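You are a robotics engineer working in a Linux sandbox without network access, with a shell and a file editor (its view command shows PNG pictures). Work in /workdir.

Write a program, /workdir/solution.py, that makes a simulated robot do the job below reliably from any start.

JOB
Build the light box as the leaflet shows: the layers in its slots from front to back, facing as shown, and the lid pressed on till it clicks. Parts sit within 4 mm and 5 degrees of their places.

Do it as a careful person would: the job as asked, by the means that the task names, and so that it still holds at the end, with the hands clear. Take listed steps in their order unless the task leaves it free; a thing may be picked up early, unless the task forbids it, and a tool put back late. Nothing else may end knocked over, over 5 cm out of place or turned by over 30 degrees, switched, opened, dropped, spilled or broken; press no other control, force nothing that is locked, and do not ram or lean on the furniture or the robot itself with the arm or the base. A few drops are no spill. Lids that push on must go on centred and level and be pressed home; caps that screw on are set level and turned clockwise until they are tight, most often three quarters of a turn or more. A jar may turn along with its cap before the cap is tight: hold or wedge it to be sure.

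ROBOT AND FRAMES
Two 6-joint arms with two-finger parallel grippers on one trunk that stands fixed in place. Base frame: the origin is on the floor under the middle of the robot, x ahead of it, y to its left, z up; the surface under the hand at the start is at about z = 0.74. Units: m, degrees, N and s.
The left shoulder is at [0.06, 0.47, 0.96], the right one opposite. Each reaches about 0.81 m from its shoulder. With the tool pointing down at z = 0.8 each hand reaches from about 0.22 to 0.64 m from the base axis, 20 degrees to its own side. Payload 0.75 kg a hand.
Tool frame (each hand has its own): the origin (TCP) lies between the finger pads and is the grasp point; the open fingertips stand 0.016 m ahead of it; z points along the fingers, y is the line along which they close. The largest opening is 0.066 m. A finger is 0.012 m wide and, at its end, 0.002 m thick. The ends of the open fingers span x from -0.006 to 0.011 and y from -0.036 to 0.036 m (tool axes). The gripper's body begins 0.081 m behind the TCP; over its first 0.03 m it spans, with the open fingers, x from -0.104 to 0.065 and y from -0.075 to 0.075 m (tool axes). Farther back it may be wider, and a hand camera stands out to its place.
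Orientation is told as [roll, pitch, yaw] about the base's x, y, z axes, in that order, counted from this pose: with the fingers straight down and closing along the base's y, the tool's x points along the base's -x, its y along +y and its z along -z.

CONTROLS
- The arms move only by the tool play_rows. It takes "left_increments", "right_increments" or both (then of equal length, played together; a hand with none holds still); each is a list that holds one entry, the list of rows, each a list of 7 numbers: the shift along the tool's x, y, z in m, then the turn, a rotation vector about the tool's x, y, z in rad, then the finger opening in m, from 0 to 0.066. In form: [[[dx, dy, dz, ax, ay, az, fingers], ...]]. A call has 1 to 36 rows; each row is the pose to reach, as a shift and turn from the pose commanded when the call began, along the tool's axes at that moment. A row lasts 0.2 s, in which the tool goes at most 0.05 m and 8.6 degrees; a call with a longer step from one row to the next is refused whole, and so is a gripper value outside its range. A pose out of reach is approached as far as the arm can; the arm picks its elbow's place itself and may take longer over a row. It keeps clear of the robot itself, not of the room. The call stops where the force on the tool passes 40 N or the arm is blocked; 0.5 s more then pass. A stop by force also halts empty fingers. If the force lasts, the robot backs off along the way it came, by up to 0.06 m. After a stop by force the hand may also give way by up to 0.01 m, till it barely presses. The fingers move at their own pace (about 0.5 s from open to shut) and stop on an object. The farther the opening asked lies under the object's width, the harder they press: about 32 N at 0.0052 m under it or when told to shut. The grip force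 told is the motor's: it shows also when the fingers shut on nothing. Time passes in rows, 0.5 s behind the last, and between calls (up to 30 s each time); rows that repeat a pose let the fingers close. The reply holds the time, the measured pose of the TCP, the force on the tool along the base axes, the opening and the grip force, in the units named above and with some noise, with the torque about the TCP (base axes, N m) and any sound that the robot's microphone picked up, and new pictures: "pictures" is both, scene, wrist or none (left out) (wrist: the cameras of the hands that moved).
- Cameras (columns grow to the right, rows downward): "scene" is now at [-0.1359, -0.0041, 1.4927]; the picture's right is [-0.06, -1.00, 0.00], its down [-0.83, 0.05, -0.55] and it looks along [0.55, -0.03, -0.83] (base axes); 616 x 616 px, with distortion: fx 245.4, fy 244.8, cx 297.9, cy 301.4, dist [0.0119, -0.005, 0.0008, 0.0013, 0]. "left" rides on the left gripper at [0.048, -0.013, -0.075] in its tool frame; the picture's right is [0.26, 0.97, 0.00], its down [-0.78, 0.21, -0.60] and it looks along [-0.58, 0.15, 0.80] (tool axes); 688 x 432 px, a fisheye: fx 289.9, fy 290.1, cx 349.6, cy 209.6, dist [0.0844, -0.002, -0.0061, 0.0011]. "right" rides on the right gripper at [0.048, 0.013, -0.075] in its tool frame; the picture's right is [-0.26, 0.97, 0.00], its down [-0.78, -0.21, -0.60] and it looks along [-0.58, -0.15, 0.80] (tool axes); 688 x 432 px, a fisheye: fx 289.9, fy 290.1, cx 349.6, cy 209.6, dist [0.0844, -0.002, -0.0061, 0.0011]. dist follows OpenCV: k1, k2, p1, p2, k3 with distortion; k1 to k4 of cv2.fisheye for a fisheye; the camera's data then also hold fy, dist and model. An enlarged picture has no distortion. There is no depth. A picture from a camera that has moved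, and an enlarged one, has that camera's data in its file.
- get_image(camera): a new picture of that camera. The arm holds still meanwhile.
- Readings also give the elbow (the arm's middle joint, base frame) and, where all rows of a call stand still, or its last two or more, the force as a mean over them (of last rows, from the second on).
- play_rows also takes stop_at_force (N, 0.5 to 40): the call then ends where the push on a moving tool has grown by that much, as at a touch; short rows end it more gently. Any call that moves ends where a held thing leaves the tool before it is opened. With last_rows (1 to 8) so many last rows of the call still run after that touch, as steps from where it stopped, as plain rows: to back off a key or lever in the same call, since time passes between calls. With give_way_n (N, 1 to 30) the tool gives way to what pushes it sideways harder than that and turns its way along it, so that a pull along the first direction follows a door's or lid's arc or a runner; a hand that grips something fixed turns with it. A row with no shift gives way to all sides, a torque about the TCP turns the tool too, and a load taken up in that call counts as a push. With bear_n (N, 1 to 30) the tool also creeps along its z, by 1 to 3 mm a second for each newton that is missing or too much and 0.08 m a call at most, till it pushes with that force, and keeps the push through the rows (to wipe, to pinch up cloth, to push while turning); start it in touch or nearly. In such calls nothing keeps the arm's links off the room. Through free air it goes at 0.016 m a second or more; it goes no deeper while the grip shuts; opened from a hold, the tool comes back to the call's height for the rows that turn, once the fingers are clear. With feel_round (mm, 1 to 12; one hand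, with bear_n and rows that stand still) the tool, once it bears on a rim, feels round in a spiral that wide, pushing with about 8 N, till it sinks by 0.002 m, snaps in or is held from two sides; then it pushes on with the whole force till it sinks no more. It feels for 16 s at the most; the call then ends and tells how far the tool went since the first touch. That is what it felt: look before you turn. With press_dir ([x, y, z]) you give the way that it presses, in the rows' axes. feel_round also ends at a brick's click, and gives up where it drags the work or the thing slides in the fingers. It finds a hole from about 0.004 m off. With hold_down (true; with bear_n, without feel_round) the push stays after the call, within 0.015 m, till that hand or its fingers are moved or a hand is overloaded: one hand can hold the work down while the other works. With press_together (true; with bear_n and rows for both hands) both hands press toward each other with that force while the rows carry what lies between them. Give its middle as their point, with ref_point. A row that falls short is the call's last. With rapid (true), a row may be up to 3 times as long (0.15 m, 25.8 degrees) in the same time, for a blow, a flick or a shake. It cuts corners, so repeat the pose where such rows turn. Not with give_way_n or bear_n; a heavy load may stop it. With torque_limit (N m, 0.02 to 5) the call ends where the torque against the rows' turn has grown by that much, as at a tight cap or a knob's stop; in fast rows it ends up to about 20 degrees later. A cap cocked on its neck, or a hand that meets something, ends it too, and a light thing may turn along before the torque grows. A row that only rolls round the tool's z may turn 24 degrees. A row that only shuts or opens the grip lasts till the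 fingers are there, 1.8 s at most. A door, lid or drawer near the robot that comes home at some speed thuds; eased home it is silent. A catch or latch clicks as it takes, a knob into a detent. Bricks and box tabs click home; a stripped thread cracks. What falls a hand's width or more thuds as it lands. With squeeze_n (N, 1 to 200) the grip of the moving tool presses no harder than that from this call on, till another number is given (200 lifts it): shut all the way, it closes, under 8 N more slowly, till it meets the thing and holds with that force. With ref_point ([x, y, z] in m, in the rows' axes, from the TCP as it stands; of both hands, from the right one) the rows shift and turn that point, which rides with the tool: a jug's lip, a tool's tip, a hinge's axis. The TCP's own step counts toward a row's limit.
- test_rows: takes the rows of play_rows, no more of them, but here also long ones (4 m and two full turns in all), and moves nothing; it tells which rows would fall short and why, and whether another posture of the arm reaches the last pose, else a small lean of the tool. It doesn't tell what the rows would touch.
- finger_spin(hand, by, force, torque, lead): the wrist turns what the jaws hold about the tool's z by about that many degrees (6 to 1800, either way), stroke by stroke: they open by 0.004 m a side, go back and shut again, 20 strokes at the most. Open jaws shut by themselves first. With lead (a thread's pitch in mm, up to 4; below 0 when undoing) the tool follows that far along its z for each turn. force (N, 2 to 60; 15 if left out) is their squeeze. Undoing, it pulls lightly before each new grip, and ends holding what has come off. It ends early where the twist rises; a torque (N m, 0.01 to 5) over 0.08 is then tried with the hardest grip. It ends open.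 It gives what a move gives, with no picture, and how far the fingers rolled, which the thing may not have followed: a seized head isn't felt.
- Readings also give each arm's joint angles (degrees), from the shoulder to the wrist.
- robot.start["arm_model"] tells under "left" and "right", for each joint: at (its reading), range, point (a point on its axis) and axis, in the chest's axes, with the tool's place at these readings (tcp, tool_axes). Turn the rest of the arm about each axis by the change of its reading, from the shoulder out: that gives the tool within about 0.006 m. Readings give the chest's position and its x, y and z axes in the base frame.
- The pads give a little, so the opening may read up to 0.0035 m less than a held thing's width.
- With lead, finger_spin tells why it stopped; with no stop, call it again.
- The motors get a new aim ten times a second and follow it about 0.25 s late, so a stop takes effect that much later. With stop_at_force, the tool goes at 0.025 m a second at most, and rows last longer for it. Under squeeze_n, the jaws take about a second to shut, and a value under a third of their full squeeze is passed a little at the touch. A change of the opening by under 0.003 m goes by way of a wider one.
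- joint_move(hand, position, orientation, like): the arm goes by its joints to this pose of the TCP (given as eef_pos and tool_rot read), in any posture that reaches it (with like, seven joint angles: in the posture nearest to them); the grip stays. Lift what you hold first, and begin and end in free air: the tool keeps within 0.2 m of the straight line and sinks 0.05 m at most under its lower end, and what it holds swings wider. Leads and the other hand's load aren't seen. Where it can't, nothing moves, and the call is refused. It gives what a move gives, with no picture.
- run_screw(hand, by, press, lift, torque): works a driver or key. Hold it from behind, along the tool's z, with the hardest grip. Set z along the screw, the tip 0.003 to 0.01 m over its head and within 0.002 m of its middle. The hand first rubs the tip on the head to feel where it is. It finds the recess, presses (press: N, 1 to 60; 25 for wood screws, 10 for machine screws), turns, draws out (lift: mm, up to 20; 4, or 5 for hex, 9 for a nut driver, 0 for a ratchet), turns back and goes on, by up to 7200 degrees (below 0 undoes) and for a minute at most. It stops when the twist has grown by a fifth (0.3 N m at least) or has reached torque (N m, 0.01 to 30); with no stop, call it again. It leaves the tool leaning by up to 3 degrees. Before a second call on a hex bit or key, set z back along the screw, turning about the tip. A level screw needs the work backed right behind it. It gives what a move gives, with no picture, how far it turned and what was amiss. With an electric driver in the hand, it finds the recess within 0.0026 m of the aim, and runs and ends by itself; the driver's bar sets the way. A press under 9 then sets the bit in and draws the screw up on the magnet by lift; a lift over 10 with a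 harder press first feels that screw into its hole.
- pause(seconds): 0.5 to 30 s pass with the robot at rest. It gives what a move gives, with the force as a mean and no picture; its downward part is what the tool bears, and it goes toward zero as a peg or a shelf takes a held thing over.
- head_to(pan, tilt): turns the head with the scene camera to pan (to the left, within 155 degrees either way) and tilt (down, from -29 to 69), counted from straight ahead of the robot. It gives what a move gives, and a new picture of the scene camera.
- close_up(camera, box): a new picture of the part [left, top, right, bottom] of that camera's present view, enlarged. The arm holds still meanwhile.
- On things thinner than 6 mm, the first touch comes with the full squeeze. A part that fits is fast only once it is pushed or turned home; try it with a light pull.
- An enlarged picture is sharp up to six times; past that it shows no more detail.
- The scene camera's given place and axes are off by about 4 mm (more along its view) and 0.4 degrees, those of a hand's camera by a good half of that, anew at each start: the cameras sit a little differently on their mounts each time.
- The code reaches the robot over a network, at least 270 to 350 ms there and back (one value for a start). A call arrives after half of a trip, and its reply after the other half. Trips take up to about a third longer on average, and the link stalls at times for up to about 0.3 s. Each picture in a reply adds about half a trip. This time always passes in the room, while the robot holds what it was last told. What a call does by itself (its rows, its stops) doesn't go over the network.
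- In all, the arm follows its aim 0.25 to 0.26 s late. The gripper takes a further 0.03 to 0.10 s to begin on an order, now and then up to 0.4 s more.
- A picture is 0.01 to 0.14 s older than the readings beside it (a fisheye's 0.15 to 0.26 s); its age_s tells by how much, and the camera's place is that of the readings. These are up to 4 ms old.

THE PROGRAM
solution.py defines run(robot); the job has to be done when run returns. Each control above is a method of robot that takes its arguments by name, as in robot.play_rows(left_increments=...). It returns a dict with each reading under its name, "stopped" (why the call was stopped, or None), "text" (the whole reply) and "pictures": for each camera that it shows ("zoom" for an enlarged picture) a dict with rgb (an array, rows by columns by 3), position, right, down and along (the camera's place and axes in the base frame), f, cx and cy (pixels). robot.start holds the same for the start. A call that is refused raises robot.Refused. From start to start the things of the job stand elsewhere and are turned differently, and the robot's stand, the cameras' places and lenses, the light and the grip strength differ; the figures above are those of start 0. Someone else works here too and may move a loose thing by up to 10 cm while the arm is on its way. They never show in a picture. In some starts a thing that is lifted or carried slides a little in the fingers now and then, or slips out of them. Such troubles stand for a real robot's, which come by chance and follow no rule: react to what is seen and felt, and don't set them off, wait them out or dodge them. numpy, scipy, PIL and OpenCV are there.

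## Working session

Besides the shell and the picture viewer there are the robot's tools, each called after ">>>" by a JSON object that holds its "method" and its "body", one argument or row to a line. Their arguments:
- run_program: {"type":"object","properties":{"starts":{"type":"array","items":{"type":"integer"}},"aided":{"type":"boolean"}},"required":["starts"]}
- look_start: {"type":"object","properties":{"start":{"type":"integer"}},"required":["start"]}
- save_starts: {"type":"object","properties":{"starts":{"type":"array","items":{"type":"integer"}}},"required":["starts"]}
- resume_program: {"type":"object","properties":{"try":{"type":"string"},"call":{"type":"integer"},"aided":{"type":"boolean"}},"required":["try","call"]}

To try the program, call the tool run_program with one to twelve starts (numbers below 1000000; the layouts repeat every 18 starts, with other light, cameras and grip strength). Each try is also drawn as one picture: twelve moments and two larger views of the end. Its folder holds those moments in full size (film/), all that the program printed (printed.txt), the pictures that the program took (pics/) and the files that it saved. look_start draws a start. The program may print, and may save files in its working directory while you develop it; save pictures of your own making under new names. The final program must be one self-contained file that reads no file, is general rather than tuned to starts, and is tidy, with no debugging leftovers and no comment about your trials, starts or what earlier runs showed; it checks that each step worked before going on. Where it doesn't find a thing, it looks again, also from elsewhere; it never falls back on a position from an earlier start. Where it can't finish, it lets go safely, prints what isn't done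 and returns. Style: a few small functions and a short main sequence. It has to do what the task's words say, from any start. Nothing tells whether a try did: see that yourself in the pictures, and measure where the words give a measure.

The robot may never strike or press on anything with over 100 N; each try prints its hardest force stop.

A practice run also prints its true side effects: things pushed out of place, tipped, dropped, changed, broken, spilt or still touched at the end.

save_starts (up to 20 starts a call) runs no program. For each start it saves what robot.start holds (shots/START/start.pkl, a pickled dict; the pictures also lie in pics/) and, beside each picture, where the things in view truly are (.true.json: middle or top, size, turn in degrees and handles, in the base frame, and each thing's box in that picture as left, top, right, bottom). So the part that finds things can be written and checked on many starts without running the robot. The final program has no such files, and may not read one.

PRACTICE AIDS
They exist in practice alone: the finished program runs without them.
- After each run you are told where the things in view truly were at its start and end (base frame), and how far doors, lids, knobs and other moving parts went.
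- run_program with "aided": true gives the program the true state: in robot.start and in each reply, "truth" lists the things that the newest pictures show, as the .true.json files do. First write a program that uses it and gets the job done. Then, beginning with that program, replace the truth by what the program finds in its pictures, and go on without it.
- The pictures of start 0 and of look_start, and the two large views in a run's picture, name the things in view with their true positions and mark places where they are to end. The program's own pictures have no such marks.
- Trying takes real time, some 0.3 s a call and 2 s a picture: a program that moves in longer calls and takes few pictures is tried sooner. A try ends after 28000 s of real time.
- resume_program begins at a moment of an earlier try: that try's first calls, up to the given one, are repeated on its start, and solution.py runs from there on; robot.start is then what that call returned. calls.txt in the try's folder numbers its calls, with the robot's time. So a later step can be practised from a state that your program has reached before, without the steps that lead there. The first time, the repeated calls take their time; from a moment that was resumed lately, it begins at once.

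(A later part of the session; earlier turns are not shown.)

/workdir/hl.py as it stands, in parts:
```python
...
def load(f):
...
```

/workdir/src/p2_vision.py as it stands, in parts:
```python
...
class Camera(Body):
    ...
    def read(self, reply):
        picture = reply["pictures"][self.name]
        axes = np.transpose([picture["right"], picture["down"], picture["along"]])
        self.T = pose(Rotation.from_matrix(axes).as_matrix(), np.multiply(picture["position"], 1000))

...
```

```bash
cd /workdir && cat > /tmp/pick.py <<'EOF'
import sys, json, glob, os
import numpy as np
from PIL import Image, ImageDraw
runs = sorted(glob.glob('runs/024_*') + glob.glob('runs/025_*'))
tiles = []
for r in runs:
    f = sorted(glob.glob(r + '/film/*.png'))[-1]
    im = Image.open(f).convert('RGB').crop((130, 170, 470, 340))
    ImageDraw.Draw(im).text((3, 3), r[-3:], fill=(255, 0, 0))
    tiles.append(im)
W, H = tiles[0].size
out = Image.new('RGB', (4 * W, 6 * H))
for i, t in enumerate(tiles):
    out.paste(t, (i % 4 * W, i // 4 * H))
out.save('/tmp/ends.png')
for r in runs:
    print(r, open(r + '/printed.txt').read().strip().replace('\n', ' | ')[:220])
r = 'runs/025_start203'
for f in sorted(glob.glob(r + '/pics/*.json'), key=lambda s: int(os.path.basename(s).split('_')[0]))[-22:]:
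    j = json.load(open(f))
    print(os.path.basename(f), np.round(j['position'], 2))
EOF
python3 /tmp/pick.py
```

```text
runs/024_start180 The light box is built.
runs/024_start181 The light box is built.
runs/024_start182 The light box is built.
runs/024_start183 The light box is built.
runs/024_start184 The light box is built.
runs/024_start185 The light box is built.
runs/024_start186 The light box is built.
runs/024_start187 Trouble: the lid has been moved | The light box is built.
runs/024_start188 The light box is built.
runs/024_start189 Trouble: the left arm was stopped: stopped in row 6 (left hand): the held thing left the tool; the commanded pose is now the measured one | The light box is built.
runs/024_start190 The light box is built.
runs/024_start191 Trouble: the lid has been moved | The light box is built.
runs/025_start192 The light box is built.
runs/025_start193 The light box is built.
runs/025_start194 The light box is built.
runs/025_start195 The light box is built.
runs/025_start196 The light box is built.
runs/025_start197 The light box is built.
runs/025_start198 The light box is built.
runs/025_start199 The light box is built.
runs/025_start200 The light box is built.
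runs/025_start201 The light box is built.
runs/025_start202 The light box is built.
runs/025_start203 The light box is built.
378_zoom.json [0.43 0.4  0.94]
385_zoom.json [-0.13  0.01  1.5 ]
386_zoom.json [ 0.26 -0.32  1.08]
388_zoom.json [-0.13  0.01  1.5 ]
389_zoom.json [ 0.26 -0.32  1.08]
396_zoom.json [-0.13  0.01  1.5 ]
397_zoom.json [ 0.26 -0.32  1.08]
404_zoom.json [-0.13  0.01  1.5 ]
405_zoom.json [ 0.26 -0.32  1.08]
408_zoom.json [-0.13  0.01  1.5 ]
411_zoom.json [-0.13  0.01  1.5 ]
412_zoom.json [0.5  0.53 1.01]
414_zoom.json [-0.13  0.01  1.5 ]
415_zoom.json [0.49 0.53 0.89]
422_zoom.json [-0.13  0.01  1.5 ]
423_zoom.json [ 0.26 -0.32  1.08]
436_zoom.json [-0.13  0.01  1.5 ]
437_zoom.json [ 0.26 -0.33  1.08]
444_zoom.json [-0.13  0.01  1.5 ]
445_zoom.json [ 0.26 -0.33  1.08]
453_zoom.json [-0.13  0.01  1.5 ]
454_zoom.json [ 0.26 -0.33  1.08]
```

View /tmp/ends.png

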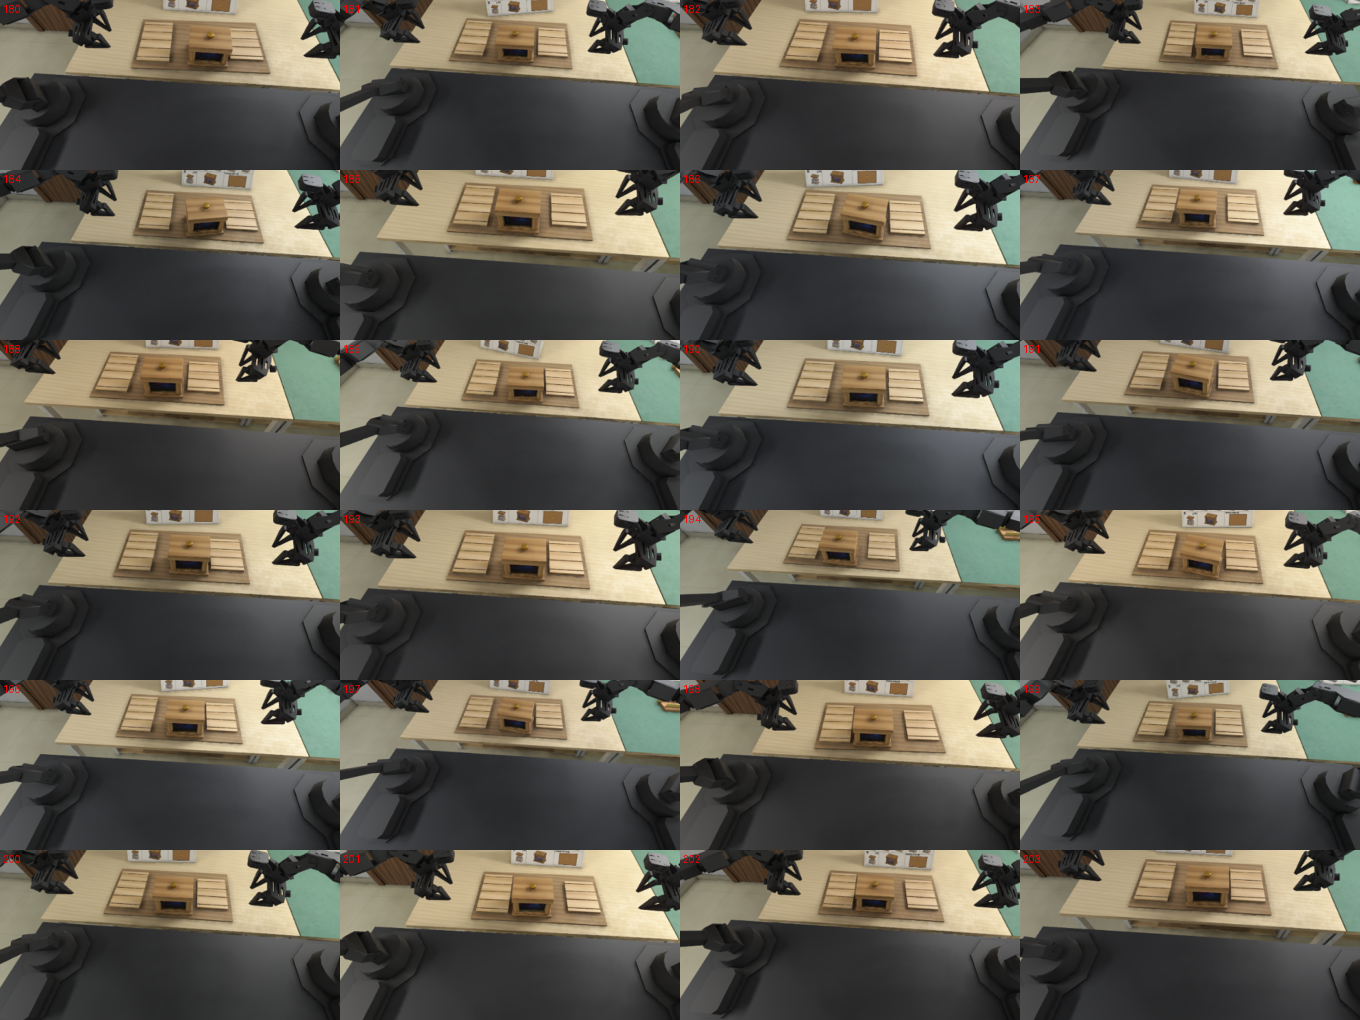

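```bash
cd /workdir && cat > /tmp/pick2.py <<'EOF'
import json, glob, os
import numpy as np
from PIL import Image, ImageDraw
def pics(r):
    return sorted(glob.glob(r + '/pics/*_zoom.png'), key=lambda s: int(os.path.basename(s).split('_')[0]))
tiles = []
for s in (180, 183, 190, 192, 195, 196, 197, 203):
    r = glob.glob(f'runs/02[45]_start{s}')[0]
    im = Image.open(pics(r)[-15]).convert('RGB')
    w, h = im.size
    im = im.crop((int(w*.2), int(h*.22), int(w*.8), int(h*.82))).resize((400, 400), Image.LANCZOS)
    ImageDraw.Draw(im).text((3, 3), str(s), fill=(255, 0, 0))
    tiles.append(im)
for s in (184, 202, 201, 193):
    r = glob.glob(f'runs/02[45]_start{s}')[0]
    im = Image.open(pics(r)[-2]).convert('RGB')
    w, h = im.size
    im = im.crop((int(w*.15), int(h*.17), int(w*.85), int(h*.87))).resize((400, 400), Image.LANCZOS)
    ImageDraw.Draw(im).text((3, 3), str(s) + ' end', fill=(255, 0, 0))
    tiles.append(im)
out = Image.new('RGB', (1600, 1200))
for i, t in enumerate(tiles):
    out.paste(t, (i % 4 * 400, i // 4 * 400))
out.save('/tmp/open.png')
EOF
python3 /tmp/pick2.py; python3 lint.py; cmp solution.py runs/025_start203/solution.py && cmp solution.py runs/024_start180/solution.py && echo "same file as tried"
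```

```text
dev 560     """The robot, with a note of whether any of its replies told of a click."""
unused local __init__ strength
same file as tried
```

View /tmp/open.png

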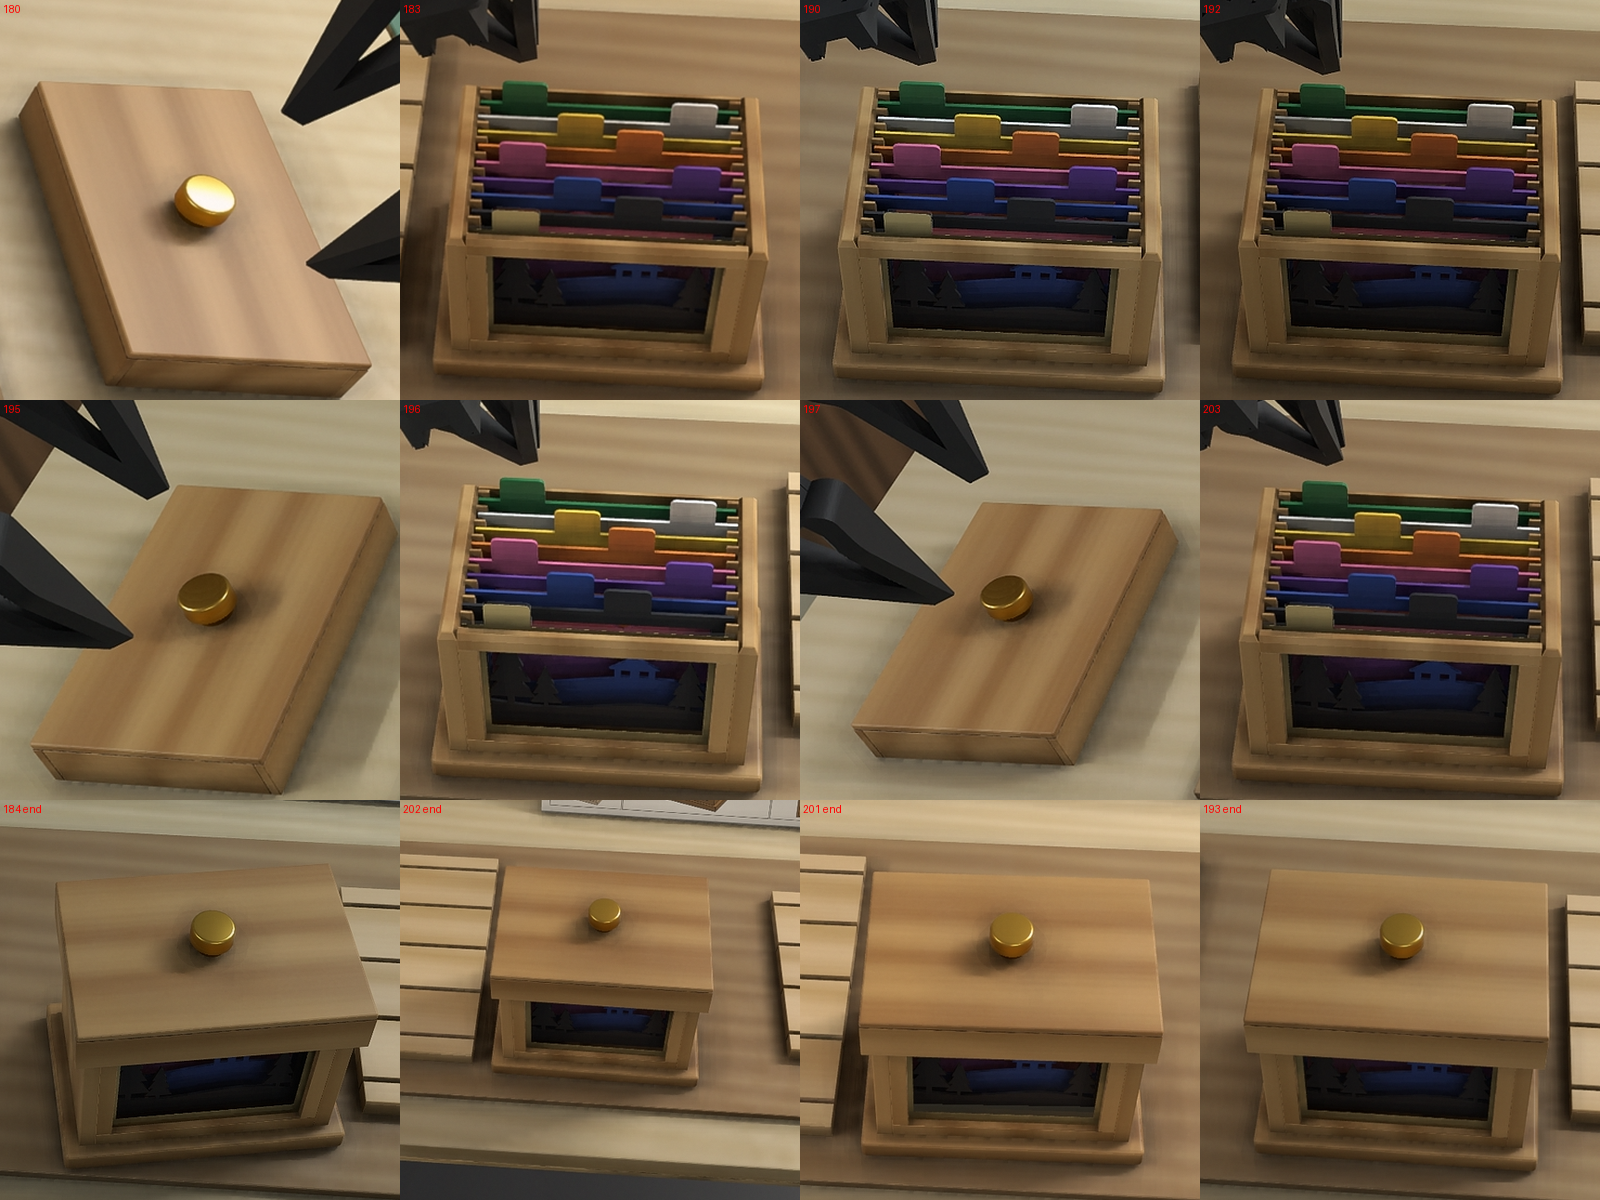

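```bash
cd /workdir && cat > /tmp/pick3.py <<'EOF'
import glob, os
from PIL import Image, ImageDraw
out = Image.new('RGB', (1200, 900))
for row, s in enumerate((180, 195, 197)):
    r = glob.glob(f'runs/02[45]_start{s}')[0]
    p = sorted(glob.glob(r + '/pics/*_zoom.png'), key=lambda s: int(os.path.basename(s).split('_')[0]))
    for col, k in enumerate((-21, -19, -18, -17)):
        im = Image.open(p[k]).convert('RGB'); w, h = im.size
        im = im.crop((int(w*.2), int(h*.22), int(w*.8), int(h*.82))).resize((300, 300), Image.LANCZOS)
        ImageDraw.Draw(im).text((3, 3), f'{s} {k}', fill=(255, 0, 0))
        out.paste(im, (col * 300, row * 300))
out.save('/tmp/open2.png')
EOF
python3 /tmp/pick3.py
```

```text
(no output)
```

View /tmp/open2.png

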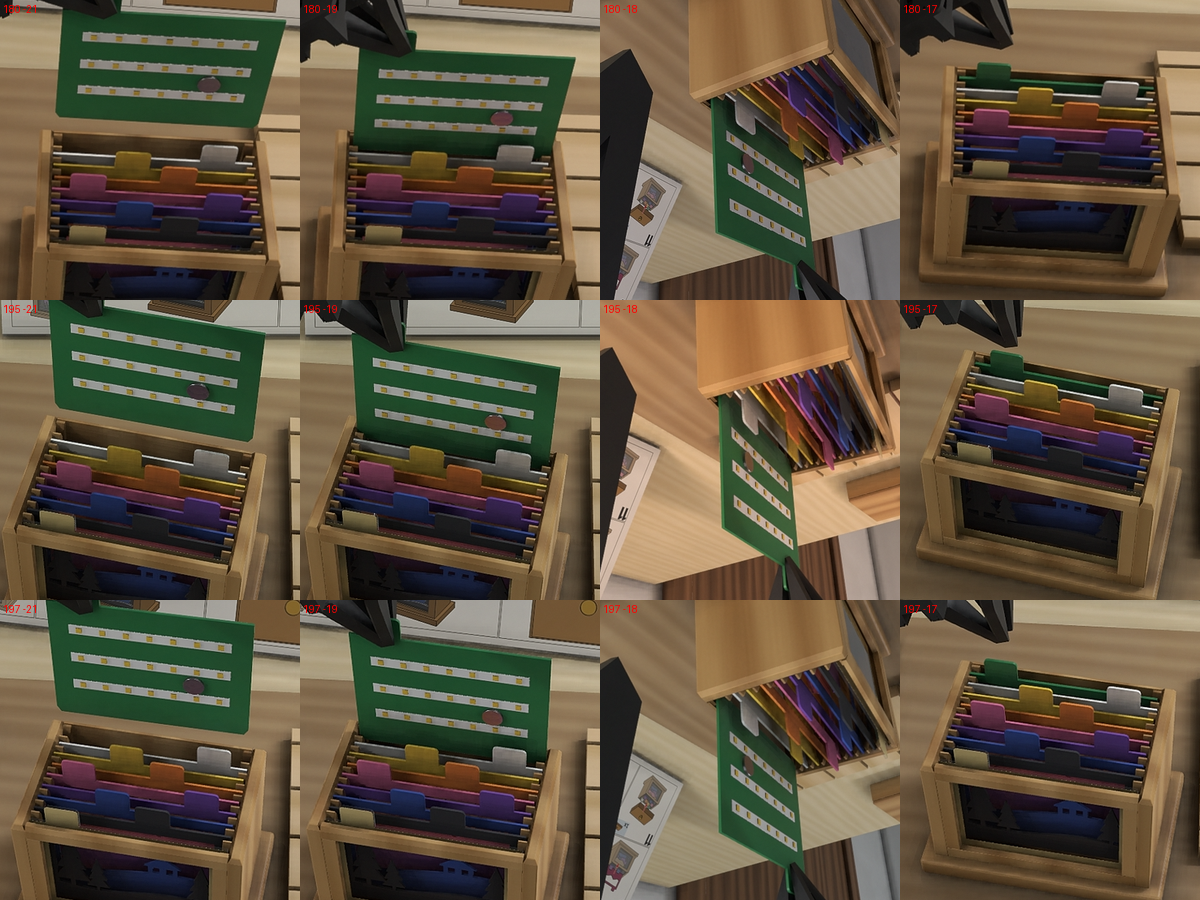

